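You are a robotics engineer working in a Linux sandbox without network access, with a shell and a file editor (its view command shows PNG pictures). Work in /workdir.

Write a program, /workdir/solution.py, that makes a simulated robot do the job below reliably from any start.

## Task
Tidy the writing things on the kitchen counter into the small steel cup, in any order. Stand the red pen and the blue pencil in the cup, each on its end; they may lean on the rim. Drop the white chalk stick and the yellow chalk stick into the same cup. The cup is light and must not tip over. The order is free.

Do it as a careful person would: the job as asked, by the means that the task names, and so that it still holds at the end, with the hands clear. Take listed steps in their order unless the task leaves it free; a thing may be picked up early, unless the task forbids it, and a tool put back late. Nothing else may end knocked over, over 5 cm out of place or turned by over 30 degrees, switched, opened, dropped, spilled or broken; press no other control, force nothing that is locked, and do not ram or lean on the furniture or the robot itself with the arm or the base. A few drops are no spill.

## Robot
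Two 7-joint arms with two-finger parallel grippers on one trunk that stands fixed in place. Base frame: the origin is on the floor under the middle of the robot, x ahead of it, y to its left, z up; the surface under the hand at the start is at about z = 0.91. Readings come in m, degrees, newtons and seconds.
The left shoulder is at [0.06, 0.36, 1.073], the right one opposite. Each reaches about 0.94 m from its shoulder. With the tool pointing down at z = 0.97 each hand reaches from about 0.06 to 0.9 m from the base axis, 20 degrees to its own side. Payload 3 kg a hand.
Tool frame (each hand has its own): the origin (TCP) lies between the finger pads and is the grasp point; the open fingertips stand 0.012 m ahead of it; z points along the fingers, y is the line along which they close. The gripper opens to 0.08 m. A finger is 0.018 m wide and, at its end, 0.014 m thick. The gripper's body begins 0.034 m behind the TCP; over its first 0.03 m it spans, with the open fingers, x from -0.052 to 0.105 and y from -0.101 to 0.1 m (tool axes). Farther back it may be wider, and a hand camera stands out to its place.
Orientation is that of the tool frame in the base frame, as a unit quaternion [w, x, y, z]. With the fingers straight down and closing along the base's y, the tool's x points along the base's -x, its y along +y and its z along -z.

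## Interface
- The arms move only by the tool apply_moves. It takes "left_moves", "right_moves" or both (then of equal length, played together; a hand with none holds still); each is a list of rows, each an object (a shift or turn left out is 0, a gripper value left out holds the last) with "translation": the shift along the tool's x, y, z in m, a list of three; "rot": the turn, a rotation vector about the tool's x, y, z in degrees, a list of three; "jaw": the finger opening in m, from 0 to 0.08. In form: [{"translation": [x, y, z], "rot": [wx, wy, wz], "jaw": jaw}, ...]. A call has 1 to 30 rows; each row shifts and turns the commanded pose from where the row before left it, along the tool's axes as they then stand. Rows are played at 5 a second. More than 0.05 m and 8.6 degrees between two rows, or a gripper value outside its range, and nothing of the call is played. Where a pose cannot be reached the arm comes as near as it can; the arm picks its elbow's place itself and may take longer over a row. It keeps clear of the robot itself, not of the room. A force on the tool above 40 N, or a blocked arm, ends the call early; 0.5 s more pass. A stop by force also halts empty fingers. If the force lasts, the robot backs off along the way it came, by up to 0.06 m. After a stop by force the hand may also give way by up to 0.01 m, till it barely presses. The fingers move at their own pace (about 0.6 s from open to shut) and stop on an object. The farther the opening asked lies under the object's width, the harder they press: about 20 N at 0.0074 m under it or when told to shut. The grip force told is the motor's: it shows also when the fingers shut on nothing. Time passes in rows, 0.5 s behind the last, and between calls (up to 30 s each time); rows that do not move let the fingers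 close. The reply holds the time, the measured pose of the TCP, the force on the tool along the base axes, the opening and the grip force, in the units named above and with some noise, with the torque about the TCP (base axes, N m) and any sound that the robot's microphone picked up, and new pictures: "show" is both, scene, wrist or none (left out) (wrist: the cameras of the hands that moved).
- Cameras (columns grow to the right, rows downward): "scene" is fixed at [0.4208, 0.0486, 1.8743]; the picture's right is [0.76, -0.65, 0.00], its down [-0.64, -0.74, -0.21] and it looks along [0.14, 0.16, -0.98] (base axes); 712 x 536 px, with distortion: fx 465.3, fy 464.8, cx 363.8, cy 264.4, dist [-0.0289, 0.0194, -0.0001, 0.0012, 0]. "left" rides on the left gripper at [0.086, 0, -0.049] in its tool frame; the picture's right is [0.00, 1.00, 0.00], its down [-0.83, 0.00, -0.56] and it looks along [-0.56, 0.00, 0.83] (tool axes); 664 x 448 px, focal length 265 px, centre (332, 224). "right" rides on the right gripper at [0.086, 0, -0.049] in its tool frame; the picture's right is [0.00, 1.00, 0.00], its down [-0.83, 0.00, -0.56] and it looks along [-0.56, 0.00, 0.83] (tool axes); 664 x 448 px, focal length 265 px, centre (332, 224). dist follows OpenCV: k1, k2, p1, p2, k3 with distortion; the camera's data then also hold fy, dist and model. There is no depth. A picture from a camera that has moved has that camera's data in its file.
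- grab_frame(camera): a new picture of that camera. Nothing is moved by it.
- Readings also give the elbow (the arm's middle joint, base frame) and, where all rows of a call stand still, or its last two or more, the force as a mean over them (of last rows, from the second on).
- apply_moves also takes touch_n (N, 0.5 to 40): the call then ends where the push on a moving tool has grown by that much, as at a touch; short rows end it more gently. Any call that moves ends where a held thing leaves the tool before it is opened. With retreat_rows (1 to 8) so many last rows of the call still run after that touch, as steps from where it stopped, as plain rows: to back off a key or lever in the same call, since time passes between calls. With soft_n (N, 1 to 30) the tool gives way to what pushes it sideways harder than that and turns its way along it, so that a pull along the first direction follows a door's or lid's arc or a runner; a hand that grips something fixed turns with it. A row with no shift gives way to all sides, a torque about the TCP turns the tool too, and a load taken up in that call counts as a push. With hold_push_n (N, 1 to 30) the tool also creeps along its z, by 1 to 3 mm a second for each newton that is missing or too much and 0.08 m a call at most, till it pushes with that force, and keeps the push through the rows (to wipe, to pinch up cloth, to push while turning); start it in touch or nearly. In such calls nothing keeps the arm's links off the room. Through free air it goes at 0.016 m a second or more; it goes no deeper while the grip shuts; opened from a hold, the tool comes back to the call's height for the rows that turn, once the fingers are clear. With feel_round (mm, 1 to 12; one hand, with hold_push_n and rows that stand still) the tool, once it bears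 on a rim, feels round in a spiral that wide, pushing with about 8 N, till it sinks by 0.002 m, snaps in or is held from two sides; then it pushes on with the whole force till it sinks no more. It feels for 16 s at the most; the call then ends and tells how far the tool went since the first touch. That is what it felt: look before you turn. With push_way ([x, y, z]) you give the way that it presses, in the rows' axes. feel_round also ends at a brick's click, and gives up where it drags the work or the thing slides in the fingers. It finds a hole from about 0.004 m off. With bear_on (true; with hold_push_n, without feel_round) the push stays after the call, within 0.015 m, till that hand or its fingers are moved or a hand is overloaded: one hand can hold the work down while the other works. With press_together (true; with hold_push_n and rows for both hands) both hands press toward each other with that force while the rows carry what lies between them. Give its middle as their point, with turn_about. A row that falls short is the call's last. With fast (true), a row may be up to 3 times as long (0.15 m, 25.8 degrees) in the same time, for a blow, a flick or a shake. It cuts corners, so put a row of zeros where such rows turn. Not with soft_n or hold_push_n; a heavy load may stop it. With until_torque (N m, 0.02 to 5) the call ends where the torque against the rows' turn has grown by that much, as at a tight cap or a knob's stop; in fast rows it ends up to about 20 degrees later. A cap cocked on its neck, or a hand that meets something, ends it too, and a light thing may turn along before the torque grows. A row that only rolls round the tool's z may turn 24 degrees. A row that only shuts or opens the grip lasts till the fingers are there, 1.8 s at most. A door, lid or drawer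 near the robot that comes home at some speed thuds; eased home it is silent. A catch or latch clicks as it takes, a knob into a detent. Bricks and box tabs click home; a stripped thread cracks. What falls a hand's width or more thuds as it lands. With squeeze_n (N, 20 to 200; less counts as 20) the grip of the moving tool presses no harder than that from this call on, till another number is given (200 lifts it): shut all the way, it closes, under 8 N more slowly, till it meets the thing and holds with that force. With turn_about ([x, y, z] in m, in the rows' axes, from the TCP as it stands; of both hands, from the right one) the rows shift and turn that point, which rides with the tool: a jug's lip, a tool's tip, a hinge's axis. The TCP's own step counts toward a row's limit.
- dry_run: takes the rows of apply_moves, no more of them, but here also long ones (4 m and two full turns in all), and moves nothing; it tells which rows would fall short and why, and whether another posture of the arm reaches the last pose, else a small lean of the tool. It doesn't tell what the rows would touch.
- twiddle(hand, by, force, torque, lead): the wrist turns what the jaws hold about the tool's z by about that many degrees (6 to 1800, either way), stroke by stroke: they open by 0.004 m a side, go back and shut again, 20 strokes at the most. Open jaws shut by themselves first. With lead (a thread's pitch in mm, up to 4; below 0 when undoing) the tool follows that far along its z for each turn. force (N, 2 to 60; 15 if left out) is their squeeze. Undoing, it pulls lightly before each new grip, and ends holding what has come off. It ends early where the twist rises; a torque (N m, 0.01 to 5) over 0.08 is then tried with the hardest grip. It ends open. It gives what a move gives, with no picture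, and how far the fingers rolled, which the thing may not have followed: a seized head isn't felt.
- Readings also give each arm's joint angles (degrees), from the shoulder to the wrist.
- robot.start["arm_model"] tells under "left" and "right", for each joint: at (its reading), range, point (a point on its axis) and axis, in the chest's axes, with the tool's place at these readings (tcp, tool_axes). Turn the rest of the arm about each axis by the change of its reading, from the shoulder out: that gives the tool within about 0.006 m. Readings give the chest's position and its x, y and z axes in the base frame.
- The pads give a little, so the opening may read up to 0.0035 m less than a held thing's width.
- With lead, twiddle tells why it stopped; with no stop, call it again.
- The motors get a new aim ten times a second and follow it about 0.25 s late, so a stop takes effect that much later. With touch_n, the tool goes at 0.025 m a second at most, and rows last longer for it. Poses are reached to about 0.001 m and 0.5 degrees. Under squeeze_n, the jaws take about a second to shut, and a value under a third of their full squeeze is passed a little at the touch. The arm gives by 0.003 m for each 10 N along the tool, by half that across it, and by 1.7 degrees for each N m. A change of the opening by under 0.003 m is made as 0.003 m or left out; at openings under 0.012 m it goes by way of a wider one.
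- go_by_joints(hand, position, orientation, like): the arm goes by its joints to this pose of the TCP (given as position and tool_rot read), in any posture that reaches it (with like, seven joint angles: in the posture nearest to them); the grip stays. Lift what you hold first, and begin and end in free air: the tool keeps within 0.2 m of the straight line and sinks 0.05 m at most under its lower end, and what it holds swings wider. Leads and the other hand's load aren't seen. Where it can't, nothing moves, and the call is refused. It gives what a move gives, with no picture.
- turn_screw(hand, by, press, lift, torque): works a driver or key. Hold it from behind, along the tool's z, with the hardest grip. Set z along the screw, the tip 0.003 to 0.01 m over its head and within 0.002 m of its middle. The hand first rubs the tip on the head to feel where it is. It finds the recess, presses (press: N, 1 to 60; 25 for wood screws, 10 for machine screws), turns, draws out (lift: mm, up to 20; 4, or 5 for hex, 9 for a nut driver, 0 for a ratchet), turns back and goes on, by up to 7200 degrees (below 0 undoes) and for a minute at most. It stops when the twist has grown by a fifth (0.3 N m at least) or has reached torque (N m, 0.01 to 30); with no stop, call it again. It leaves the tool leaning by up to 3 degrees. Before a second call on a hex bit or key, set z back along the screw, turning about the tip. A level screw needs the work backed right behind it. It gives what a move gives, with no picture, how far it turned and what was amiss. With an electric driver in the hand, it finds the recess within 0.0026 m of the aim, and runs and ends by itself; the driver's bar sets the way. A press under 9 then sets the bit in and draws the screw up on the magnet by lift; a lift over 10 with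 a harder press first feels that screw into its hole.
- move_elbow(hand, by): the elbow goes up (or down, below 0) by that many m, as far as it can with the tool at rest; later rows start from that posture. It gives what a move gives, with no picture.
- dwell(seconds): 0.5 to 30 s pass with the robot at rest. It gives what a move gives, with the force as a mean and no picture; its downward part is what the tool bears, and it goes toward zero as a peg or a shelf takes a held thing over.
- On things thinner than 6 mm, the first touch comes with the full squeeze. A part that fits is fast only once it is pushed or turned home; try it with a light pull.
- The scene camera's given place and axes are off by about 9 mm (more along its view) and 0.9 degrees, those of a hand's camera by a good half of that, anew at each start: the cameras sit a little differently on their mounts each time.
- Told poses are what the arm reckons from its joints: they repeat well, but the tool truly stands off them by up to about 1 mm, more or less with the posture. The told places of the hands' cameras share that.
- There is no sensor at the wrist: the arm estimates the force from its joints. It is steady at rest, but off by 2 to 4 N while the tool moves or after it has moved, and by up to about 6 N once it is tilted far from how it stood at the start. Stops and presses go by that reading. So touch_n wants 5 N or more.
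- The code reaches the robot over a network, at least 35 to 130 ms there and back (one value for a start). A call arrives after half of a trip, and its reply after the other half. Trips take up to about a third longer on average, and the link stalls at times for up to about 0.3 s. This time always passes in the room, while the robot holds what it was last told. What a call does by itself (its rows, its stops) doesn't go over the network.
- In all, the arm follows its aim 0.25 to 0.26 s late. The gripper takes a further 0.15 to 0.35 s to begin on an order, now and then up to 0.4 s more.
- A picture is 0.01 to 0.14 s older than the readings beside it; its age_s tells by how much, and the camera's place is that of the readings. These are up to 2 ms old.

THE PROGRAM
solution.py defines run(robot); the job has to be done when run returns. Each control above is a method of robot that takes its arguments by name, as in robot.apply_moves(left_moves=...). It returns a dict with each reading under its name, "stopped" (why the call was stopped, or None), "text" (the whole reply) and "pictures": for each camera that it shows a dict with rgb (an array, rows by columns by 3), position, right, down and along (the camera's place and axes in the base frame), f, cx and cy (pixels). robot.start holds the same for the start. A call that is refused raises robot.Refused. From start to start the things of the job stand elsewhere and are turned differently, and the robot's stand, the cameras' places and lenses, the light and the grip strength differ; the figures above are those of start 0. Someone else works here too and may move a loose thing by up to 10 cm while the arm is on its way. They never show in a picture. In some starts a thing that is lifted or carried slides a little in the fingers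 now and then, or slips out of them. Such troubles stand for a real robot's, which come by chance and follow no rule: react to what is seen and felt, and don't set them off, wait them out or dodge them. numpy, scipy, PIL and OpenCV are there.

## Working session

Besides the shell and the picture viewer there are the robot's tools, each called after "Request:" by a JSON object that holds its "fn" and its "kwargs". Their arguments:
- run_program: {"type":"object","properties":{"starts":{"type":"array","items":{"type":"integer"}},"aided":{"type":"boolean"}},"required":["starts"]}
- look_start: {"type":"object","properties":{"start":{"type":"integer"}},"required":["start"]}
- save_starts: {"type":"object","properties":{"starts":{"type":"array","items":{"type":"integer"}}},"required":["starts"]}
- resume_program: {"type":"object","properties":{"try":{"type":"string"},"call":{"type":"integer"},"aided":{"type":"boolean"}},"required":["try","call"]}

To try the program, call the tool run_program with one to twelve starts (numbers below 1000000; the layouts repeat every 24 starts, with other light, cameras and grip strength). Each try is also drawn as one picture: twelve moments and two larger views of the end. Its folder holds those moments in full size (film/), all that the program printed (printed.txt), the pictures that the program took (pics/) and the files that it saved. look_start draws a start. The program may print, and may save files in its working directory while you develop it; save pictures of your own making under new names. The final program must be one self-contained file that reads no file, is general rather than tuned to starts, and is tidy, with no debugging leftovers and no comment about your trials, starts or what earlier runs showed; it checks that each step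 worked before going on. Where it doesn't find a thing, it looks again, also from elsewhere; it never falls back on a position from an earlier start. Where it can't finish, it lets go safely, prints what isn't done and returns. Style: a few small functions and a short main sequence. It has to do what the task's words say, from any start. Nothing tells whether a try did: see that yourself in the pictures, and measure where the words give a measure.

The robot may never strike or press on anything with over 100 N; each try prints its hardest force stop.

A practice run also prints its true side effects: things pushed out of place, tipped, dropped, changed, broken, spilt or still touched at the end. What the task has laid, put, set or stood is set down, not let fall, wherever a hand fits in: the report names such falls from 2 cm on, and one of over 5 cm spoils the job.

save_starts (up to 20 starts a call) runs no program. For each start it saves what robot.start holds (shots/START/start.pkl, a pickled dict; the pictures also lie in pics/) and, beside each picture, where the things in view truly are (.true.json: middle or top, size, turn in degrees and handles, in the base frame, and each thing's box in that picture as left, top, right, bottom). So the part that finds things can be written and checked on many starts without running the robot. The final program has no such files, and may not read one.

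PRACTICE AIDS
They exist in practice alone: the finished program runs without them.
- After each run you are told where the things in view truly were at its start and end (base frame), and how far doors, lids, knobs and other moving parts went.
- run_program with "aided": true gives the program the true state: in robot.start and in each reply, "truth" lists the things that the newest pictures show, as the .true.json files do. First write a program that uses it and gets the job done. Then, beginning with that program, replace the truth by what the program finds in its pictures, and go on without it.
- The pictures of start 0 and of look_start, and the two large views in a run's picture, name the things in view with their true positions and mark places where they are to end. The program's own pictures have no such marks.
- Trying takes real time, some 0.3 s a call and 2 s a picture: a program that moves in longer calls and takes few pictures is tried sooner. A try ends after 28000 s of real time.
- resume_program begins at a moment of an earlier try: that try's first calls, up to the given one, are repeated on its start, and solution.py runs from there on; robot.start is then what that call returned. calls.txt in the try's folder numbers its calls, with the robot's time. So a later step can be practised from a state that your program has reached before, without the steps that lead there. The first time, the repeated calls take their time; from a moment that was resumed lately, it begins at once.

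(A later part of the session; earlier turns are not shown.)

View /workdir/dev/v/a.png

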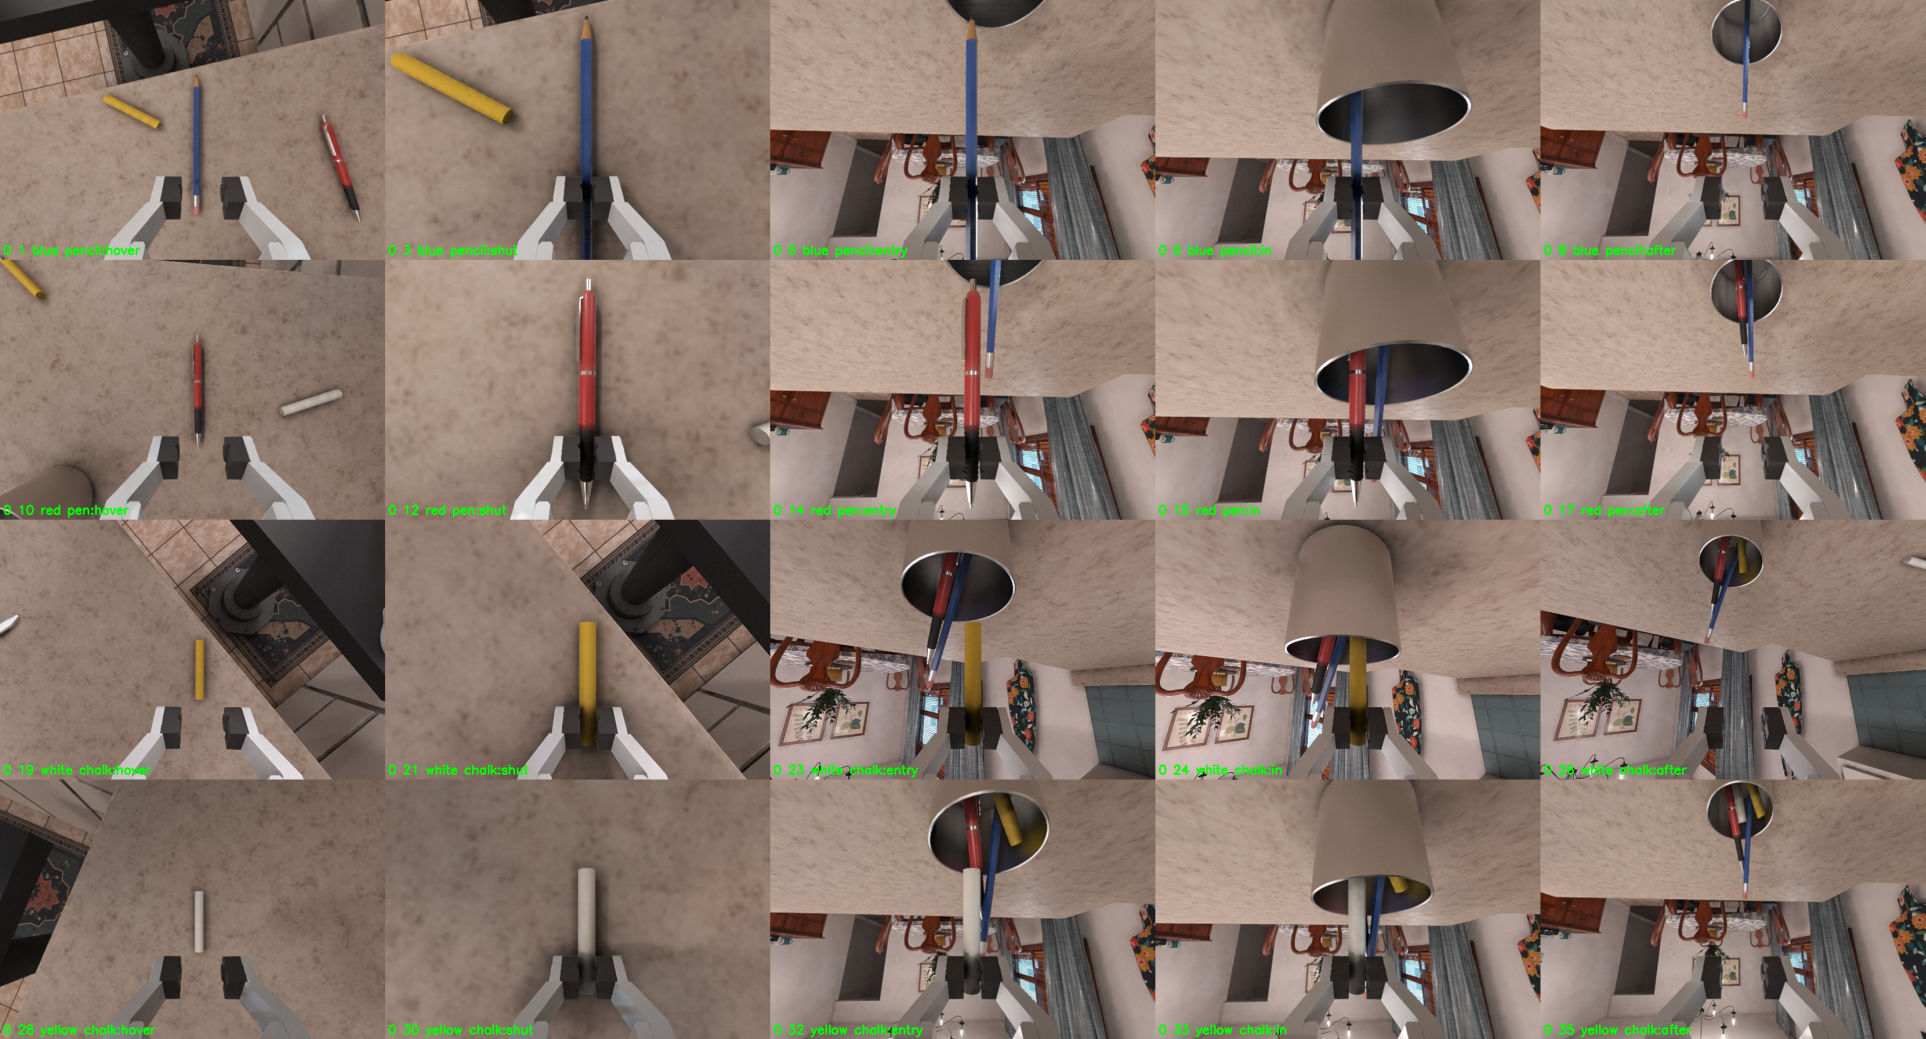

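Request:
{"fn": "run_program", "kwargs": {"starts": [2,3,4,5,6,7,8,9,10,11,12,13], "aided": true}}

```text
start 2: the program ran to its end; ended at 129 s after 92 calls; force stops 0; side effects: none; picture: runs/005_start2/film.png
truly, at the start (base frame, m): pen middle [0.817, 0.393, 0.915], turned -45.0 degrees; grinder cup top [0.621, 0.233, 0.914], turned 144.0 degrees; pencil middle [0.525, -0.031, 0.914], turned 53.0 degrees; chalk stick middle [0.614, 0.5, 0.915], turned -110.0 degrees; grounds cup middle [0.621, 0.233, 0.948], turned 144.0 degrees; chalk stick middle [0.803, 0.13, 0.915], turned -167.0 degrees; teaspoon middle [0.7, -0.054, 0.914], turned -90.0 degrees
truly, at the end (base frame, m): pen middle [0.631, 0.248, 0.97], turned -164.0 degrees; grinder cup top [0.621, 0.233, 0.914], turned 144.0 degrees; pencil middle [0.652, 0.235, 0.985], turned 38.0 degrees; chalk stick middle [0.619, 0.225, 0.941], turned -103.0 degrees; grounds cup middle [0.621, 0.233, 0.948], turned 144.0 degrees; chalk stick middle [0.603, 0.237, 0.947], turned 151.0 degrees
truly, parts that move: silverware drawer slides from 0 (shut) to 413 (open) mm: 0 at the start, 0 to 0 on the way, 0 at the end; kitchen towel drawer slides from 0 (shut) to 413 (open) mm: -0 at the start, -0 to -0 on the way, -0 at the end
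 [0.61, 0.233, 0.949], 147.0, 121, [0.914, 0.984])
    after w 0.0243 0.1 (array([121.,   8., 168.]), [0.61, 0.233, 0.949], 147.0, 121, [0.914, 0.984])
    planned az 125.0 centre rel (array([-11.,   0.,  35.]), 147.0, 121, [0.914, 0.984])
yellow chalk left (1, 35, 0)
   travel 16 lift 0 spare 0
   t 90.9 planned [ -3  31  -5  80 -14 100 -27] got [-12  31   7  80 -18 101 -24] err [ 0.5 -1.2 -1.2]
    down err [0.1 0.1 0.5] [0.9, 1.9, 2.7]
    down w 0.0243 0.0 (array([15., -0., 24.]), [0.614, 0.5, 0.915], -110.0, 0, [0.91, 0.92])
    shut w 0.0095 28.9 (array([15., -0., 24.]), [0.614, 0.5, 0.915], -109.0, 0, [0.91, 0.92])
    expected centre [15. -0. 24.]
   SETBACK the left arm stopped: stopped in row 2 (left hand): the held thing left the tool; the commanded pose is now the measured one [0.639 0.49  0.966] 0.0 96.2
    setback w 0.0 21.4 (array([-23.,   0.,  47.]), [0.631, 0.493, 0.915], -108.0, 0, [0.91, 0.92])
   travel 15 lift 0 spare 0
   t 101.2 planned [-32 -43   0 128   0  95 -32] got [-23 -44  -5 128  -4  96 -27] err [-0.1 -0.7  0.9]
   now {'name': 'chalk stick', 'centre': [0.631, 0.493, 0.915], 'size': [0.011, 0.075, 0.01], 'yaw': -108.0, 'tilt': 0, 'foot_top_z': [0.91, 0.92]}
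yellow chalk left (1, 35, 0)
   travel 16 lift 0 spare 0
   t 106.3 planned [ -4  35  -4  74 -12 103 -25] got [-11  35   5  74 -16 104 -23] err [-1.   1.5 -0.4]
    down err [-0.4 -0.7 -0.3] [2.9, 1.1, 3.1]
    down w 0.026 0.0 (array([15.,  1., 23.]), [0.631, 0.493, 0.915], -108.0, 0, [0.91, 0.92])
    shut w 0.0095 29.3 (array([15.,  0., 23.]), [0.631, 0.493, 0.915], -108.0, 0, [0.91, 0.92])
    expected centre [15.  0. 24.]
    lifted w 0.0094 28.8 (array([12.,  1., 30.]), [0.631, 0.494, 0.948], -109.0, 13, [0.935, 0.96])
   travel 19 lift 0.12 spare 0
   t 119.4 planned [   8   -9    8  138  104   15 -114] got [ -16  -10   31  139  105   19 -112] err [-0.8 -0.2  0.4]
    entry w 0.0094 29.0 (array([89.,  3., 81.]), [0.61, 0.233, 0.949], 147.0, 121, [0.914, 0.984])
    in w 0.0094 29.3 (array([59.,  3., 60.]), [0.61, 0.233, 0.949], 147.0, 121, [0.914, 0.984])
    open w 0.0245 0.1 (array([65.,  2., 55.]), [0.603, 0.237, 0.947], 151.0, 124, [0.913, 0.981])
    after w 0.0245 0.1 (array([128.,   9., 161.]), [0.603, 0.237, 0.947], 151.0, 124, [0.913, 0.981])
    planned az 55.0 centre rel (array([-2., -8., 27.]), -103.0, 141, [0.914, 0.969])
   travel 15 lift 0 spare 0
   t 128.8 planned [-32 -43   0 128   0  95 -32] got [-50 -45  11 128   8  96 -41] err [-0.3  0.4  1. ]

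start 3: the program ran to its end; ended at 123 s after 81 calls; force stops 0; side effects: none; picture: runs/005_start3/film.png
truly, at the start (base frame, m): pen middle [0.868, 0.343, 0.915], turned 54.0 degrees; grinder cup top [0.732, 0.15, 0.914], turned -136.0 degrees; pencil middle [0.657, -0.304, 0.914], turned -82.0 degrees; chalk stick middle [0.576, 0.22, 0.915], turned 148.0 degrees; grounds cup middle [0.732, 0.15, 0.948], turned -136.0 degrees; chalk stick middle [0.527, -0.106, 0.915], turned 165.0 degrees
truly, at the end (base frame, m): pen middle [0.744, 0.138, 0.97], turned 173.0 degrees; grinder cup top [0.732, 0.15, 0.914], turned -136.0 degrees; pencil middle [0.763, 0.147, 0.986], turned -4.0 degrees; chalk stick middle [0.725, 0.15, 0.947], turned -40.0 degrees; grounds cup middle [0.732, 0.15, 0.948], turned -136.0 degrees; chalk stick middle [0.734, 0.158, 0.94], turned -145.0 degrees
truly, parts that move: silverware drawer slides from 0 (shut) to 413 (open) mm: 0 at the start, 0 to 0 on the way, 0 at the end; kitchen towel drawer slides from 0 (shut) to 413 (open) mm: -0 at the start, -0 to -0 on the way, -0 at the end
travel 21 lift 0 spare 0
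   t 73.6 planned [ 44  20  -7  98 -18  91 -34] got [ 28  20  11  97 -23  93 -30] err [-0.1 -0.1 -0.3]
    down err [ 0.1 -0.1 -0.2] [0.2, -1.1, 2.7]
    down w 0.0269 0.1 (array([15., -0., 24.]), [0.527, -0.106, 0.915], 165.0, 0, [0.91, 0.92])
    shut w 0.0096 34.6 (array([15., -0., 24.]), [0.527, -0.106, 0.915], 165.0, 0, [0.91, 0.92])
    expected centre [15. -0. 24.]
    lifted w 0.0096 34.0 (array([15.,  0., 24.]), [0.527, -0.106, 0.955], 165.0, 0, [0.95, 0.96])
   travel 13 lift 0.12 spare 0
   t 84.0 planned [39 41 -1 73 -1 26  2] got [ 32  42   8  73 -12  26   8] err [-1.1  1.  -0.9]
    entry w 0.0096 34.1 (array([15.,  0., 24.]), [0.733, 0.173, 1.04], 127.0, 75, [1.003, 1.078])
    in w 0.0096 34.2 (array([15.,  1., 24.]), [0.727, 0.166, 1.005], 128.0, 75, [0.968, 1.043])
    open w 0.0246 0.0 (array([47., -2., 65.]), [0.73, 0.165, 0.953], -166.0, 93, [0.922, 0.984])
    after w 0.0246 0.0 (array([ 91.,  -4., 186.]), [0.73, 0.165, 0.953], -166.0, 93, [0.922, 0.984])
    planned az 37.0 centre rel (array([-2., 15., 39.]), -166.0, 93, [0.922, 0.984])
yellow chalk left (0, 35, 0)
   travel 29 lift 0 spare 0
   t 97.1 planned [-32 -43   0 128   0  95 -32] got [ 11 -50 -24 127 -18 100  -8] err [-2.5  1.4  1.2]
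   travel 18 lift 0 spare 0
   t 101.3 planned [ -7  12  10 111  29  77  50] got [  9  12  -7 111  32  79  48] err [-0.   0.5 -1.3]
    down err [ 0.1  0.1 -0.1] [0.7, -0.8, 0.6]
    down w 0.0272 0.0 (array([15., -0., 24.]), [0.576, 0.22, 0.915], 148.0, 0, [0.91, 0.92])
    shut w 0.0096 33.7 (array([15., -0., 24.]), [0.576, 0.22, 0.915], 148.0, 0, [0.91, 0.92])
    expected centre [15. -0. 24.]
    lifted w 0.0096 34.4 (array([15., -0., 24.]), [0.576, 0.22, 0.954], 148.0, 0, [0.95, 0.959])
   travel 18 lift 0.12 spare 0
   t 112.2 planned [ -1  16  17 108  42  33 -74] got [ 12  16   3 107  47  36 -77] err [-0.2 -0.1  0.7]
    entry w 0.0096 34.2 (array([16.,  0., 24.]), [0.73, 0.147, 1.041], 33.0, 75, [1.004, 1.079])
    in w 0.0096 33.9 (array([15., -0., 24.]), [0.725, 0.155, 1.004], 33.0, 75, [0.966, 1.041])
    open w 0.0234 0.1 (array([49., -3., 70.]), [0.725, 0.15, 0.947], -40.0, 107, [0.913, 0.982])
    after w 0.0234 0.0 (array([ 95.,  12., 190.]), [0.725, 0.15, 0.947], -40.0, 107, [0.913, 0.982])
    planned az -57.0 centre rel (array([-7.,  0., 33.]), -40.0, 107, [0.913, 0.982])
   travel 20 lift 0 spare 0
   t 122.5 planned [-32 -43   0 128   0  95 -32] got [-23 -44  -5 129  -4  95 -27] err [-1.8 -1.6 -1. ]

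start 4: the program ran to its end; ended at 147 s after 97 calls; force stops 0; side effects: none; picture: runs/005_start4/film.png
truly, at the start (base frame, m): pen middle [0.665, 0.2, 0.915], turned 65.0 degrees; grinder cup top [0.847, 0.008, 0.914], turned -127.0 degrees; pencil middle [0.64, -0.233, 0.914], turned -129.0 degrees; chalk stick middle [0.627, -0.076, 0.915], turned 108.0 degrees; grounds cup middle [0.847, 0.008, 0.948], turned -127.0 degrees; chalk stick middle [0.79, -0.194, 0.915], turned -45.0 degrees
truly, at the end (base frame, m): pen middle [0.874, -0.003, 0.981], turned -11.0 degrees; grinder cup top [0.847, 0.008, 0.914], turned -127.0 degrees; pencil middle [0.869, 0.02, 0.98], turned -159.0 degrees; chalk stick middle [0.847, -0.008, 0.959], turned -104.0 degrees; grounds cup middle [0.847, 0.008, 0.948], turned -127.0 degrees; chalk stick middle [0.849, 0.006, 0.94], turned 118.0 degrees
truly, parts that move: silverware drawer slides from 0 (shut) to 413 (open) mm: 0 at the start, 0 to 0 on the way, 0 at the end; kitchen towel drawer slides from 0 (shut) to 413 (open) mm: -0 at the start, -0 to -0 on the way, -0 at the end
   2.2]
   travel 22 lift 0 spare 0
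   t 89.6 planned [-11  24  20 102  42  41  92] got [  8  23  -1 101  51  45  88] err [-0.1  0.2 -0.6]
    down err [ 0.  -0.5 -0.3] [0.6, 0.1, -0.1]
    down w 0.033 0.0 (array([13.,  7., 24.]), [0.79, -0.194, 0.915], -45.0, 0, [0.91, 0.92])
    shut w 0.0098 22.7 (array([16., -1., 27.]), [0.784, -0.187, 0.915], -24.0, 1, [0.91, 0.92])
    expected centre [13.  0. 25.]
    lifted w 0.0098 23.2 (array([15.,  0., 27.]), [0.784, -0.187, 0.955], -24.0, 1, [0.95, 0.96])
   travel 14 lift 0.12 spare 0
   t 103.2 planned [25 47  0 62  0 37 -1] got [22 46  5 62 -5 36  2] err [-0.  -0.5  1.8]
    entry w 0.0096 23.2 (array([15., -1., 28.]), [0.852, 0.003, 1.04], 108.0, 75, [1.003, 1.078])
    in w 0.0096 23.4 (array([14., -0., 27.]), [0.843, -0.001, 1.003], 108.0, 74, [0.965, 1.04])
    open w 0.0237 0.1 (array([43.,  3., 83.]), [0.849, 0.006, 0.94], 118.0, 37, [0.914, 0.966])
    after w 0.0237 0.2 (array([ 78.,   3., 209.]), [0.849, 0.006, 0.94], 118.0, 37, [0.914, 0.966])
    planned az 25.0 centre rel (array([ 2., -2., 26.]), 118.0, 37, [0.914, 0.966])
yellow chalk left (1, 35, 0)
   travel 27 lift 0 spare 0
   t 116.1 planned [-32 -43   0 128   0  95 -32] got [  3 -48 -20 128 -15  98 -13] err [ 1.  -0.6 -0.3]
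   travel 26 lift 0 spare 0
   t 121.8 planned [ 61  21 -18 104 -36  44 -94] got [ 40  20   5 103 -45  49 -89] err [ 1.   1.3 -1. ]
    down err [0.1 0.4 0.3] [-1.5, -0.9, -0.4]
    down w 0.0266 0.1 (array([15.,  0., 24.]), [0.627, -0.076, 0.915], 108.0, 0, [0.91, 0.92])
    shut w 0.0098 23.5 (array([14.,  0., 24.]), [0.627, -0.076, 0.915], 107.0, 0, [0.91, 0.92])
    expected centre [15. -0. 24.]
    lifted w 0.0098 22.3 (array([15., -1., 24.]), [0.627, -0.075, 0.954], 107.0, 0, [0.949, 0.958])
   travel 14 lift 0.12 spare 0
   t 134.7 planned [25 45 -1 67 -1 28  2] got [27 45 -3 66  2 28  0] err [-0.1 -0.4  0.8]
    entry w 0.0098 23.2 (array([14.,  1., 25.]), [0.853, -0.011, 1.042], -114.0, 75, [1.004, 1.079])
    in w 0.0098 22.8 (array([14.,  1., 24.]), [0.844, -0.006, 1.005], -114.0, 75, [0.967, 1.042])
    open w 0.0237 0.2 (array([41., -0., 62.]), [0.847, -0.008, 0.959], -104.0, 50, [0.927, 0.991])
    after w 0.0237 0.0 (array([ 97.,  15., 197.]), [0.849, 0.006, 0.94], 118.0, 37, [0.914, 0.966])
    planned az -24.0 centre rel (array([ 2., -2., 26.]), 118.0, 37, [0.914, 0.966])
   travel 27 lift 0 spare 0
   t 146.4 planned [-32 -43   0 128   0  95 -32] got [ 12 -51 -24 128 -19 100  -7] err [-1.3 -1.6 -1.5]

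start 5: the program ran to its end; ended at 136 s after 91 calls; force stops 0; side effects: chalk stick broken; picture: runs/005_start5/film.png
truly, at the start (base frame, m): pen middle [0.785, -0.035, 0.915], turned -3.0 degrees; grinder cup top [0.698, 0.132, 0.914], turned -24.0 degrees; pencil middle [0.556, -0.456, 0.914], turned -113.0 degrees; chalk stick middle [0.495, -0.176, 0.915], turned 104.0 degrees; grounds cup middle [0.698, 0.132, 0.948], turned -24.0 degrees; chalk stick middle [0.62, -0.064, 0.915], turned 106.0 degrees
truly, at the end (base frame, m): pen middle [0.71, 0.145, 0.969], turned -169.0 degrees; grinder cup top [0.698, 0.132, 0.914], turned -24.0 degrees; pencil middle [0.723, 0.138, 0.979], turned -168.0 degrees; chalk stick middle [7.45, -352.7, -59.995], turned 103.0 degrees; grounds cup middle [0.698, 0.132, 0.948], turned -24.0 degrees; chalk stick middle [0.702, 0.123, 0.951], turned 151.0 degrees
truly, parts that move: silverware drawer slides from 0 (shut) to 413 (open) mm: 0 at the start, 0 to 0 on the way, 0 at the end; kitchen towel drawer slides from 0 (shut) to 413 (open) mm: -0 at the start, -0 to -0 on the way, -0 at the end
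), [0.538, -0.079, 0.915], 106.0, 0, [0.91, 0.92])
    after w 0.024 0.0 (array([  40., -217.,  277.]), [0.538, -0.079, 0.915], 106.0, 0, [0.91, 0.92])
    planned az -60.0 centre rel (array([-160., -211.,    1.]), 106.0, 0, [0.91, 0.92])
yellow chalk right (0, 35, 0)
   travel 20 lift 0 spare 0
   t 94.7 planned [-32 -43   0 128   0  95 -32] got [-16 -45 -10 128  -6  95 -24] err [-0.9  0.7 -2.3]
   travel 18 lift 0 spare 0
   t 98.8 planned [ 20  16   1 102   4  97   6] got [ 33  17 -14 102   7  97   4] err [-0.2 -1.3 -2.3]
    down err [-0.4  0.   0.3] [0.2, 2.2, -2.2]
    down w 0.0268 0.0 (array([15., -0., 24.]), [0.495, -0.176, 0.915], 104.0, 0, [0.91, 0.92])
   SETBACK the right arm stopped: stopped in row 1 (right hand): the held thing left the tool; the commanded pose is now the measured one [ 0.52  -0.171  0.926] 0.0 103.0
    setback w 0.0 33.7 (array([-39.,  84., -14.]), [0.538, -0.079, 0.915], 106.0, 0, [0.91, 0.92])
   travel 18 lift 0 spare 0
   t 108.6 planned [-32 -43   0 128   0  95 -32] got [ 12 -50 -25 127 -19 100  -8] err [ 0.9 -0.1  0.7]
   now {'name': 'chalk stick', 'centre': [0.538, -0.079, 0.915], 'size': [0.011, 0.075, 0.01], 'yaw': 106.0, 'tilt': 0, 'foot_top_z': [0.91, 0.92]}
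yellow chalk right (0, 35, 0)
   travel 22 lift 0 spare 0
   t 114.8 planned [ 26  31   2  79   6 104  11] got [ 29  31  -2  79   7 104  11] err [ 0.6 -0.6 -1. ]
    down err [-0.4  0.3  0.2] [-2.5, 1.5, -0.5]
    down w 0.026 0.0 (array([15., -0., 24.]), [0.538, -0.079, 0.915], 106.0, 0, [0.91, 0.92])
    shut w 0.0093 43.1 (array([15., -0., 24.]), [0.538, -0.079, 0.915], 107.0, 0, [0.91, 0.92])
    expected centre [15. -0. 24.]
    lifted w 0.0093 42.9 (array([14.,  0., 25.]), [0.538, -0.079, 0.954], 107.0, 0, [0.949, 0.959])
   travel 12 lift 0.12 spare 0
   t 125.0 planned [ 27  33  12  86  20  25 -38] got [ 28  33  10  86  20  25 -38] err [ 1.3 -0.4 -0.8]
    entry w 0.0093 43.1 (array([14.,  0., 24.]), [0.709, 0.131, 1.041], 148.0, 75, [1.004, 1.079])
    in w 0.0093 42.8 (array([13.,  1., 23.]), [0.701, 0.124, 1.006], 148.0, 75, [0.968, 1.043])
    open w 0.0243 0.1 (array([49., -0., 66.]), [0.702, 0.123, 0.951], 151.0, 73, [0.914, 0.989])
    after w 0.0243 0.0 (array([ 92.,  -7., 186.]), [0.702, 0.123, 0.951], 151.0, 73, [0.914, 0.989])
    planned az 58.0 centre rel (array([ 4., -9., 37.]), 151.0, 73, [0.914, 0.989])
   travel 27 lift 0 spare 0
   t 136.2 planned [-32 -43   0 128   0  95 -32] got [ -8 -46 -14 128 -10  96 -19] err [-1.2 -0.9 -2.7]

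start 6: the program ran to its end; ended at 133 s after 106 calls; force stops 0; side effects: none; picture: runs/005_start6/film.png
truly, at the start (base frame, m): pen middle [0.625, 0.379, 0.915], turned -64.0 degrees; grinder cup top [0.742, -0.022, 0.914], turned -174.0 degrees; pencil middle [0.568, 0.058, 0.914], turned 3.0 degrees; chalk stick middle [0.51, 0.155, 0.915], turned 57.0 degrees; grounds cup middle [0.742, -0.022, 0.948], turned -174.0 degrees; chalk stick middle [0.78, 0.121, 0.915], turned -154.0 degrees; teaspoon middle [0.65, -0.12, 0.914], turned -90.0 degrees
truly, at the end (base frame, m): pen middle [0.757, -0.024, 0.968], turned -3.0 degrees; grinder cup top [0.742, -0.022, 0.914], turned -174.0 degrees; pencil middle [0.769, -0.017, 0.981], turned -3.0 degrees; chalk stick middle [0.742, -0.034, 0.955], turned 84.0 degrees; grounds cup middle [0.742, -0.022, 0.948], turned -174.0 degrees; chalk stick middle [0.744, -0.031, 0.943], turned 9.0 degrees
ntre rel (array([15., -8., 56.]), 3.0, 53, [0.911, 1.029])
    standing [[-32.0, -10.0, 3.0], [62.0, -6.0, 109.0]]
white chalk left (0, 40, 0)
   travel 11 lift 0 spare 0
   t 89.4 planned [ -1  24  16 102  43  36  97] got [  7  23   6 102  48  38  94] err [-0.  -0.8  0.2]
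    down err [-0.  -0.5  0.6] [-0.4, 0.8, 0.1]
    down w 0.0244 0.1 (array([13., -0., 25.]), [0.78, 0.121, 0.915], -154.0, 0, [0.91, 0.92])
    shut w 0.0096 31.0 (array([13., -0., 25.]), [0.78, 0.121, 0.915], -154.0, 0, [0.91, 0.92])
    expected centre [13. -0. 25.]
    lifted w 0.0096 31.6 (array([12., -0., 26.]), [0.78, 0.121, 0.953], -154.0, 0, [0.949, 0.958])
   travel 14 lift 0.12 spare 0
   t 102.7 planned [31 29 -1 91 -1 25  2] got [ 21  30  11  91 -12  25   9] err [-0.5  0.6  0.1]
    entry w 0.0096 30.5 (array([13.,  0., 26.]), [0.746, -0.041, 1.041], 61.0, 75, [1.004, 1.079])
    in w 0.0096 31.6 (array([13.,  0., 26.]), [0.738, -0.037, 1.005], 61.0, 75, [0.968, 1.043])
    open w 0.0236 0.0 (array([46.,  8., 78.]), [0.744, -0.032, 0.943], 10.0, 90, [0.914, 0.972])
    after w 0.0236 0.0 (array([ 80.,   8., 203.]), [0.744, -0.032, 0.943], 10.0, 90, [0.914, 0.972])
    planned az -29.0 centre rel (array([  2., -10.,  29.]), 10.0, 90, [0.914, 0.972])
yellow chalk left (0, 35, 0)
   travel 11 lift 0 spare 0
   t 112.0 planned [28 20 -1 96 -3 98 -6] got [16 20 12 97 -7 99 -3] err [-0.8 -0.3  0.6]
    down err [-0.2  0.2 -0.1] [0.1, 0.8, 2.1]
    down w 0.0264 0.1 (array([15., -0., 24.]), [0.51, 0.155, 0.915], 57.0, 0, [0.91, 0.92])
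    shut w 0.0096 30.7 (array([15., -0., 24.]), [0.51, 0.155, 0.915], 58.0, 0, [0.91, 0.92])
    expected centre [15.  0. 24.]
    lifted w 0.0096 31.5 (array([15.,  0., 24.]), [0.51, 0.155, 0.954], 58.0, 0, [0.95, 0.959])
   travel 12 lift 0.12 spare 0
   t 121.6 planned [ 41  30 -12  92 -22  23  40] got [ 27  29   4  91 -36  27  48] err [-0.3 -0.2  1.4]
    entry w 0.0082 30.9 (array([82.,  3., 98.]), [0.744, -0.032, 0.943], 10.0, 90, [0.914, 0.972])
    in w 0.0082 31.1 (array([14., -0., 26.]), [0.741, -0.036, 1.003], 108.0, 71, [0.966, 1.041])
    open w 0.0242 0.1 (array([44.,  2., 64.]), [0.742, -0.034, 0.955], 84.0, 42, [0.926, 0.984])
    after w 0.0242 0.0 (array([ 88.,  -4., 185.]), [0.742, -0.034, 0.955], 84.0, 42, [0.926, 0.984])
    planned az -9.0 centre rel (array([ 2., -9., 29.]), 9.0, 91, [0.914, 0.972])
   travel 25 lift 0 spare 0
   t 133.0 planned [-32 -43   0 128   0  95 -32] got [ 14 -52 -25 127 -20 101  -6] err [-0.9 -0.6  1.5]

start 7: the program ran to its end; ended at 109 s after 72 calls; force stops 1, the hardest at 40 N; side effects: none; picture: runs/005_start7/film.png
truly, at the start (base frame, m): pen middle [0.725, 0.297, 0.915], turned -157.0 degrees; grinder cup top [0.555, 0.327, 0.914], turned 88.0 degrees; pencil middle [0.737, 0.0, 0.914], turned 174.0 degrees; chalk stick middle [0.615, 0.428, 0.915], turned 16.0 degrees; grounds cup middle [0.555, 0.327, 0.948], turned 88.0 degrees; chalk stick middle [0.58, 0.176, 0.915], turned 124.0 degrees; teaspoon middle [0.7, -0.113, 0.914], turned -90.0 degrees
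truly, at the end (base frame, m): pen middle [0.572, 0.326, 0.968], turned -158.0 degrees; pencil middle [0.579, 0.338, 0.98], turned 23.0 degrees; chalk stick middle [0.539, 0.326, 0.945], turned -140.0 degrees; grounds cup middle [0.555, 0.327, 0.948], turned 88.0 degrees; chalk stick middle [0.664, 0.197, 0.915], turned 124.0 degrees
truly, parts that move: silverware drawer slides from 0 (shut) to 413 (open) mm: 0 at the start, 0 to 0 on the way, 0 at the end; kitchen towel drawer slides from 0 (shut) to 413 (open) mm: -0 at the start, -0 to -0 on the way, -0 at the end
2., 18., 38.]), [0.572, 0.326, 0.968], -159.0, 81, [0.909, 1.027])
    after w 0.0241 0.1 (array([105.,  39., 141.]), [0.572, 0.326, 0.968], -159.0, 81, [0.909, 1.027])
    planned az 26.0 centre rel (array([17., -1., 54.]), -159.0, 81, [0.909, 1.027])
    standing [[-29.0, -19.0, 3.0], [63.0, 17.0, 105.0]]
white chalk left (1, 35, 0)
   travel 21 lift 0 spare 0
   t 71.2 planned [ 43  -4 -15 135 -50  42 -82] got [-16  -5  42 136 -45  39 -85] err [ 0.7 -0.1  0.1]
    down err [-0.5 -1.2  0.1] [2.2, 1.6, 2.6]
    down w 0.0272 0.0 (array([83., 29., 71.]), [0.664, 0.197, 0.915], 124.0, 0, [0.91, 0.92])
   SETBACK the left arm stopped: stopped in row 1 (left hand): the force on the tool passed its limit at 40 N (the readings are from after the stop); the commanded pose is now the measured one [0.559 0.16  0.926] 0.0 75.1
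    setback w 0.0 0.1 (array([82., 29., 70.]), [0.664, 0.197, 0.915], 124.0, 0, [0.91, 0.92])
   travel 19 lift 0 spare 0
   t 83.2 planned [-32 -43   0 128   0  95 -32] got [-42 -44   6 128   4  95 -37] err [-0.2 -0.1  0.4]
   now {'name': 'chalk stick', 'centre': [0.615, 0.428, 0.915], 'size': [0.011, 0.075, 0.01], 'yaw': 16.0, 'tilt': 0, 'foot_top_z': [0.91, 0.92]}
white chalk NO PLAN
yellow chalk left (1, 35, 0)
   travel 16 lift 0 spare 0
   t 89.0 planned [-33   6  14 121  39  62  66] got [-46   7  27 121  37  61  66] err [-0.6 -0.3 -1.3]
    down err [ 0.5 -0.1  0.2] [-0.9, -0.3, 2.1]
    down w 0.0259 0.2 (array([15.,  0., 24.]), [0.615, 0.428, 0.915], 16.0, 0, [0.91, 0.92])
    shut w 0.0095 31.3 (array([15.,  0., 24.]), [0.615, 0.428, 0.915], 16.0, 0, [0.91, 0.92])
    expected centre [15. -0. 24.]
    lifted w 0.0095 31.0 (array([15., -0., 24.]), [0.614, 0.429, 0.954], 16.0, 0, [0.949, 0.959])
   travel 23 lift 0.12 spare 0
   t 100.4 planned [ -8 -18   7 146  58  35 -88] got [-28 -20  27 145  64  40 -92] err [ 0.8 -0.4  0. ]
    entry w 0.0095 31.8 (array([15.,  0., 23.]), [0.557, 0.326, 1.042], -133.0, 75, [1.004, 1.079])
    in w 0.0095 31.2 (array([15., -1., 24.]), [0.549, 0.333, 1.005], -134.0, 75, [0.968, 1.043])
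    open w 0.0236 0.0 (array([ 56., -13.,  69.]), [0.539, 0.326, 0.945], -140.0, 64, [0.913, 0.978])
    after w 0.0236 0.2 (array([101.,   1., 187.]), [0.539, 0.326, 0.945], -140.0, 64, [0.913, 0.978])
    planned az -44.0 centre rel (array([-16.,  -1.,  31.]), -140.0, 64, [0.913, 0.978])
   travel 11 lift 0 spare 0
   t 108.6 planned [-32 -43   0 128   0  95 -32] got [-57 -46  15 128  11  97 -45] err [0.2 0.3 0. ]

start 8: the program ran to its end; ended at 112 s after 80 calls; force stops 0; side effects: none; picture: runs/005_start8/film.png
truly, at the start (base frame, m): pen middle [0.624, 0.216, 0.915], turned 24.0 degrees; grinder cup top [0.82, 0.051, 0.914], turned -81.0 degrees; pencil middle [0.793, -0.212, 0.914], turned 42.0 degrees; chalk stick middle [0.63, -0.063, 0.915], turned 18.0 degrees; grounds cup middle [0.82, 0.051, 0.948], turned -81.0 degrees; chalk stick middle [0.626, -0.169, 0.915], turned 33.0 degrees; teaspoon middle [0.623, -0.3, 0.914], turned -90.0 degrees
truly, at the end (base frame, m): pen middle [0.829, 0.069, 0.971], turned 17.0 degrees; grinder cup top [0.821, 0.051, 0.914], turned -81.0 degrees; pencil middle [0.843, 0.062, 0.979], turned -153.0 degrees; chalk stick middle [0.827, 0.034, 0.947], turned -57.0 degrees; grounds cup middle [0.821, 0.051, 0.948], turned -81.0 degrees; chalk stick middle [0.836, 0.045, 0.95], turned 124.0 degrees
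truly, parts that move: silverware drawer slides from 0 (shut) to 413 (open) mm: 0 at the start, 0 to 0 on the way, 0 at the end; kitchen towel drawer slides from 0 (shut) to 413 (open) mm: -0 at the start, -0 to -0 on the way, -0 at the end
1.0]]
white chalk right (0, 35, 0)
   travel 25 lift 0 spare 0
   t 64.0 planned [-32 -43   0 128   0  95 -32] got [ 16 -52 -26 127 -21 101  -5] err [-1.8 -2.2  1.2]
   travel 20 lift 0 spare 0
   t 68.3 planned [-3 21 11 98 28 78 55] got [ 7 21  0 98 31 80 53] err [ 0.8 -1.1 -1.6]
    down err [0.2 0.5 0.7] [-0.6, 0.1, 1.5]
    down w 0.0244 0.1 (array([14., -0., 24.]), [0.626, -0.169, 0.915], 33.0, 0, [0.91, 0.92])
    shut w 0.0096 24.8 (array([15., -0., 24.]), [0.626, -0.169, 0.915], 34.0, 0, [0.91, 0.92])
    expected centre [15. -0. 24.]
    lifted w 0.0096 25.0 (array([15., -0., 24.]), [0.626, -0.169, 0.954], 34.0, 0, [0.949, 0.959])
   travel 13 lift 0.12 spare 0
   t 79.9 planned [27 45  0 67  1 28 -2] got [23 45  7 67 -6 28  2] err [-0.9 -0.6  1.3]
    entry w 0.0096 24.8 (array([13.,  0., 25.]), [0.836, 0.044, 1.043], 119.0, 75, [1.005, 1.08])
    in w 0.0096 24.5 (array([13.,  0., 25.]), [0.829, 0.039, 1.005], 118.0, 75, [0.967, 1.042])
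    open w 0.0235 0.0 (array([43.,  3., 73.]), [0.835, 0.045, 0.949], 118.0, 62, [0.914, 0.985])
    after w 0.0235 0.0 (array([ 86.,   3., 196.]), [0.835, 0.045, 0.949], 118.0, 62, [0.914, 0.985])
    planned az 28.0 centre rel (array([15., -6., 35.]), 118.0, 62, [0.914, 0.985])
yellow chalk right (1, 35, 0)
   travel 10 lift 0 spare 0
   t 90.4 planned [ 49  26 -12  91 -28  77 -61] got [ 30  26  10  91 -37  81 -56] err [ 0.1 -0.   0.2]
    down err [ 0.5 -0.3 -0.2] [-1.1, -1.0, 0.1]
    down w 0.0267 0.0 (array([15.,  0., 23.]), [0.63, -0.063, 0.915], 18.0, 0, [0.91, 0.92])
    shut w 0.0096 25.1 (array([15.,  0., 23.]), [0.63, -0.063, 0.915], 17.0, 0, [0.91, 0.92])
    expected centre [15.  0. 24.]
    lifted w 0.0096 25.1 (array([14., -0., 23.]), [0.629, -0.062, 0.955], 17.0, 0, [0.95, 0.96])
   travel 10 lift 0.12 spare 0
   t 101.3 planned [27 45  0 67  1 28 -2] got [24 45  5 67 -4 28  0] err [-0.7  1.2  0.9]
    entry w 0.0096 24.8 (array([15.,  0., 24.]), [0.835, 0.045, 1.042], -61.0, 75, [1.004, 1.079])
    in w 0.0096 25.4 (array([15.,  1., 23.]), [0.826, 0.039, 1.006], -62.0, 75, [0.968, 1.043])
    open w 0.0235 0.0 (array([54., -4., 67.]), [0.827, 0.034, 0.947], -57.0, 55, [0.913, 0.981])
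    after w 0.0235 0.0 (array([ 96.,  -4., 189.]), [0.827, 0.034, 0.947], -57.0, 55, [0.913, 0.981])
    planned az 28.0 centre rel (array([16., -6., 36.]), 124.0, 63, [0.914, 0.986])
   travel 27 lift 0 spare 0
   t 112.0 planned [-32 -43   0 128   0  95 -32] got [  5 -49 -21 128 -16  98 -11] err [-0.7  0.8 -0.4]

start 9: the program ran to its end; ended at 113 s after 80 calls; force stops 0; side effects: none; picture: runs/005_start9/film.png
truly, at the start (base frame, m): pen middle [0.535, 0.267, 0.915], turned 27.0 degrees; grinder cup top [0.793, 0.099, 0.914], turned 174.0 degrees; pencil middle [0.61, -0.118, 0.914], turned -15.0 degrees; chalk stick middle [0.526, 0.014, 0.915], turned -143.0 degrees; grounds cup middle [0.793, 0.099, 0.948], turned 174.0 degrees; chalk stick middle [0.803, -0.082, 0.915], turned 174.0 degrees; teaspoon middle [0.731, -0.25, 0.914], turned -90.0 degrees
truly, at the end (base frame, m): pen middle [0.809, 0.098, 0.967], turned -6.0 degrees; grinder cup top [0.794, 0.099, 0.914], turned 174.0 degrees; pencil middle [0.531, -0.104, 0.914], turned -15.0 degrees; chalk stick middle [0.797, 0.104, 0.94], turned 65.0 degrees; grounds cup middle [0.794, 0.099, 0.948], turned 174.0 degrees; chalk stick middle [0.806, 0.084, 0.95], turned -18.0 degrees
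right (1, 40, 0)
   travel 24 lift 0 spare 0
   t 60.1 planned [-32 -43   0 128   0  95 -32] got [  9 -50 -23 127 -17  99 -10] err [-0.6  0.  -0.8]
   travel 25 lift 0 spare 0
   t 65.6 planned [-1 36 17 82 35 55 90] got [ 4 36 10 82 39 57 88] err [-0.9  0.2 -3.2]
    down err [-0.2  0.4  0.4] [-0.8, 2.1, 1.3]
    down w 0.027 0.0 (array([13.,  0., 25.]), [0.803, -0.082, 0.915], 174.0, 0, [0.91, 0.92])
    shut w 0.0095 38.2 (array([13.,  0., 25.]), [0.803, -0.082, 0.915], 174.0, 0, [0.91, 0.92])
    expected centre [13.  0. 25.]
    lifted w 0.0095 38.2 (array([13.,  0., 25.]), [0.803, -0.082, 0.955], 174.0, 0, [0.95, 0.96])
   travel 14 lift 0.12 spare 0
   t 78.9 planned [32 45  0 64  0 36  0] got [ 24  46  13  64 -13  36   6] err [ 1.2 -0.6  0.5]
    entry w 0.0095 37.7 (array([14., -0., 25.]), [0.797, 0.096, 1.042], -59.0, 75, [1.005, 1.08])
    in w 0.0095 37.6 (array([14.,  1., 25.]), [0.788, 0.092, 1.005], -58.0, 75, [0.968, 1.043])
    open w 0.0245 0.0 (array([ 36., -16.,  76.]), [0.806, 0.084, 0.95], -18.0, 79, [0.913, 0.988])
    after w 0.0245 0.0 (array([ 71., -16., 201.]), [0.806, 0.084, 0.95], -18.0, 79, [0.913, 0.988])
    planned az 32.0 centre rel (array([ 13., -15.,  36.]), -18.0, 79, [0.913, 0.988])
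yellow chalk right (0, 35, 0)
   travel 11 lift 0 spare 0
   t 89.7 planned [ 62  16 -13 106 -33  70 -62] got [ 31  17  22 105 -42  75 -57] err [-0.5  0.5  0.9]
    down err [-0.1  0.2  0.2] [0.7, 0.6, 0.9]
    down w 0.0245 0.0 (array([15., -0., 24.]), [0.526, 0.014, 0.915], -143.0, 0, [0.91, 0.92])
    shut w 0.0093 37.6 (array([15., -0., 24.]), [0.526, 0.014, 0.915], -143.0, 0, [0.91, 0.92])
    expected centre [15.  0. 24.]
    lifted w 0.0093 38.2 (array([15.,  1., 24.]), [0.525, 0.014, 0.954], -143.0, 0, [0.95, 0.959])
   travel 13 lift 0.12 spare 0
   t 101.5 planned [33 47 -1 64 -1 29  2] got [ 26  47  10  64 -13  30   8] err [0.2 0.4 1.1]
    entry w 0.0093 38.2 (array([15., -0., 24.]), [0.797, 0.12, 1.042], 122.0, 75, [1.005, 1.08])
    in w 0.0093 38.1 (array([14., -0., 24.]), [0.789, 0.114, 1.006], 122.0, 75, [0.968, 1.043])
    open w 0.0243 0.0 (array([ 56., -13.,  75.]), [0.797, 0.104, 0.94], 65.0, 36, [0.914, 0.966])
    after w 0.0243 0.0 (array([ 98., -14., 196.]), [0.797, 0.104, 0.94], 65.0, 36, [0.914, 0.966])
    planned az 32.0 centre rel (array([ 4.,  5., 26.]), 65.0, 36, [0.914, 0.966])
   travel 28 lift 0 spare 0
   t 113.3 planned [-32 -43   0 128   0  95 -32] got [  4 -48 -20 128 -15  98 -13] err [ 0.7  0.4 -0.2]

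start 10: the program ran to its end; ended at 106 s after 79 calls; force stops 0; side effects: none; picture: runs/005_start10/film.png
truly, at the start (base frame, m): pen middle [0.677, 0.179, 0.915], turned -39.0 degrees; grinder cup top [0.623, 0.022, 0.914], turned 158.0 degrees; pencil middle [0.477, -0.262, 0.914], turned -108.0 degrees; chalk stick middle [0.519, -0.079, 0.915], turned 142.0 degrees; grounds cup middle [0.623, 0.022, 0.948], turned 158.0 degrees; chalk stick middle [0.657, -0.324, 0.915], turned 135.0 degrees; teaspoon middle [0.7, -0.471, 0.914], turned -90.0 degrees
truly, at the end (base frame, m): pen middle [0.635, 0.034, 0.97], turned -172.0 degrees; grinder cup top [0.623, 0.022, 0.914], turned 158.0 degrees; pencil middle [0.648, 0.026, 0.979], turned -173.0 degrees; chalk stick middle [0.611, 0.01, 0.948], turned -144.0 degrees; grounds cup middle [0.623, 0.022, 0.948], turned 158.0 degrees; chalk stick middle [0.605, 0.021, 0.947], turned 165.0 degrees
truly, parts that move: silverware drawer slides from 0 (shut) to 413 (open) mm: 0 at the start, 0 to 0 on the way, 0 at the end; kitchen towel drawer slides from 0 (shut) to 413 (open) mm: -0 at the start, -0 to -0 on the way, -0 at the end
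e 0
   t 59.2 planned [ 16  34  -6  76 -16 100 -33] got [ 12  34   0  75 -19 101 -32] err [-0.8 -0.3  2.4]
    down err [ 0.1  0.2 -1. ] [-2.2, 0.5, 3.2]
    down w 0.0272 0.0 (array([16., -0., 23.]), [0.657, -0.324, 0.915], 135.0, 0, [0.91, 0.92])
    shut w 0.0095 40.2 (array([16., -0., 23.]), [0.657, -0.324, 0.915], 136.0, 0, [0.91, 0.92])
    expected centre [15.  0. 24.]
    lifted w 0.0095 40.1 (array([15.,  1., 24.]), [0.657, -0.324, 0.956], 136.0, 0, [0.952, 0.961])
   travel 14 lift 0.12 spare 0
   t 69.3 planned [ 16  12  17 113  45  32 -77] got [ 10  12  23 114  44  32 -76] err [-0.9 -0.2  0. ]
    entry w 0.0095 40.1 (array([15.,  0., 24.]), [0.615, 0.027, 1.041], 164.0, 75, [1.004, 1.079])
    in w 0.0095 40.3 (array([14.,  1., 23.]), [0.613, 0.018, 1.006], 164.0, 75, [0.968, 1.043])
    open w 0.0244 0.1 (array([52.,  9., 69.]), [0.605, 0.021, 0.947], 165.0, 57, [0.913, 0.981])
    after w 0.0244 0.1 (array([ 99.,  -3., 188.]), [0.605, 0.021, 0.947], 165.0, 57, [0.913, 0.981])
    planned az 74.0 centre rel (array([-18.,  -1.,  33.]), 165.0, 57, [0.913, 0.981])
yellow chalk left (1, 35, 0)
   travel 22 lift 0 spare 0
   t 80.4 planned [-32 -43   0 128   0  95 -32] got [-34 -43   2 128   1  95 -32] err [0.9 0.3 2.2]
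   travel 26 lift 0 spare 0
   t 86.0 planned [ 66  24 -12  96 -30  74 -62] got [ 35  25  24  94 -43  81 -55] err [-1.5 -0.4 -2.8]
    down err [-0.7  0.4  0.3] [1.7, -1.1, -0.1]
    down w 0.0263 0.1 (array([15.,  1., 24.]), [0.519, -0.079, 0.915], 142.0, 0, [0.91, 0.92])
    shut w 0.0095 40.3 (array([15.,  1., 24.]), [0.519, -0.079, 0.915], 141.0, 0, [0.91, 0.92])
    expected centre [15. -0. 24.]
    lifted w 0.0095 40.1 (array([15.,  1., 24.]), [0.521, -0.079, 0.955], 141.0, 0, [0.95, 0.959])
   travel 15 lift 0.12 spare 0
   t 95.9 planned [ 14   8  16 118  48  31 -78] got [  4   9  27 118  46  30 -77] err [-0.3  0.5 -1. ]
    entry w 0.0095 39.9 (array([14.,  0., 25.]), [0.613, 0.005, 1.04], -161.0, 75, [1.003, 1.078])
    in w 0.0095 40.3 (array([58., -2., 64.]), [0.605, 0.021, 0.947], 165.0, 57, [0.913, 0.981])
    open w 0.0244 0.1 (array([57., -3., 64.]), [0.605, 0.021, 0.947], 165.0, 57, [0.913, 0.981])
    after w 0.0244 0.1 (array([102.,  10., 183.]), [0.605, 0.021, 0.947], 165.0, 57, [0.913, 0.981])
    planned az -71.0 centre rel (array([-12., -12.,  34.]), -144.0, 124, [0.914, 0.982])
   travel 21 lift 0 spare 0
   t 105.9 planned [-32 -43   0 128   0  95 -32] got [-37 -43   3 128   2  95 -35] err [ 1.1  2.4 -2.6]

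start 11: the program ran to its end; ended at 119 s after 80 calls; force stops 0; side effects: none; picture: runs/005_start11/film.png
truly, at the start (base frame, m): pen middle [0.55, 0.181, 0.915], turned -156.0 degrees; grinder cup top [0.766, -0.163, 0.914], turned 58.0 degrees; pencil middle [0.499, -0.209, 0.914], turned 150.0 degrees; chalk stick middle [0.668, 0.108, 0.915], turned -54.0 degrees; grounds cup middle [0.766, -0.163, 0.948], turned 58.0 degrees; chalk stick middle [0.528, -0.476, 0.915], turned -74.0 degrees; teaspoon middle [0.7, -0.473, 0.914], turned -90.0 degrees
truly, at the end (base frame, m): pen middle [0.787, -0.153, 0.972], turned 155.0 degrees; grinder cup top [0.766, -0.163, 0.914], turned 58.0 degrees; pencil middle [0.787, -0.176, 0.98], turned 159.0 degrees; chalk stick middle [0.769, -0.159, 0.952], turned -113.0 degrees; grounds cup middle [0.766, -0.163, 0.948], turned 58.0 degrees; chalk stick middle [0.769, -0.16, 0.94], turned -67.0 degrees
truly, parts that move: silverware drawer slides from 0 (shut) to 413 (open) mm: 0 at the start, 0 to 0 on the way, 0 at the end; kitchen towel drawer slides from 0 (shut) to 413 (open) mm: -0 at the start, -0 to -0 on the way, -0 at the end
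8]
   travel 14 lift 0 spare 0
   t 67.5 planned [ -3  15  -4 104 -12  93 -21] got [ 15  17 -24 104  -8  93 -24] err [ 0.4  0.4 -0.4]
    down err [-0.4 -0.6  0.8] [0.7, -0.2, 0.7]
    down w 0.0243 0.1 (array([14.,  0., 24.]), [0.528, -0.476, 0.915], -74.0, 0, [0.91, 0.92])
    shut w 0.0097 22.3 (array([14.,  0., 24.]), [0.528, -0.476, 0.915], -74.0, 0, [0.91, 0.92])
    expected centre [15. -0. 24.]
    lifted w 0.0086 21.7 (array([14.,  1., 25.]), [0.528, -0.475, 0.953], -75.0, 34, [0.946, 0.961])
   travel 16 lift 0.12 spare 0
   t 77.9 planned [ 29  21 -14 105 -28  19  45] got [ 34  21 -19 106 -24  19  43] err [-1.   0.9  1.1]
    entry w 0.0086 22.4 (array([14.,  0., 25.]), [0.773, -0.152, 1.042], -61.0, 77, [1.004, 1.08])
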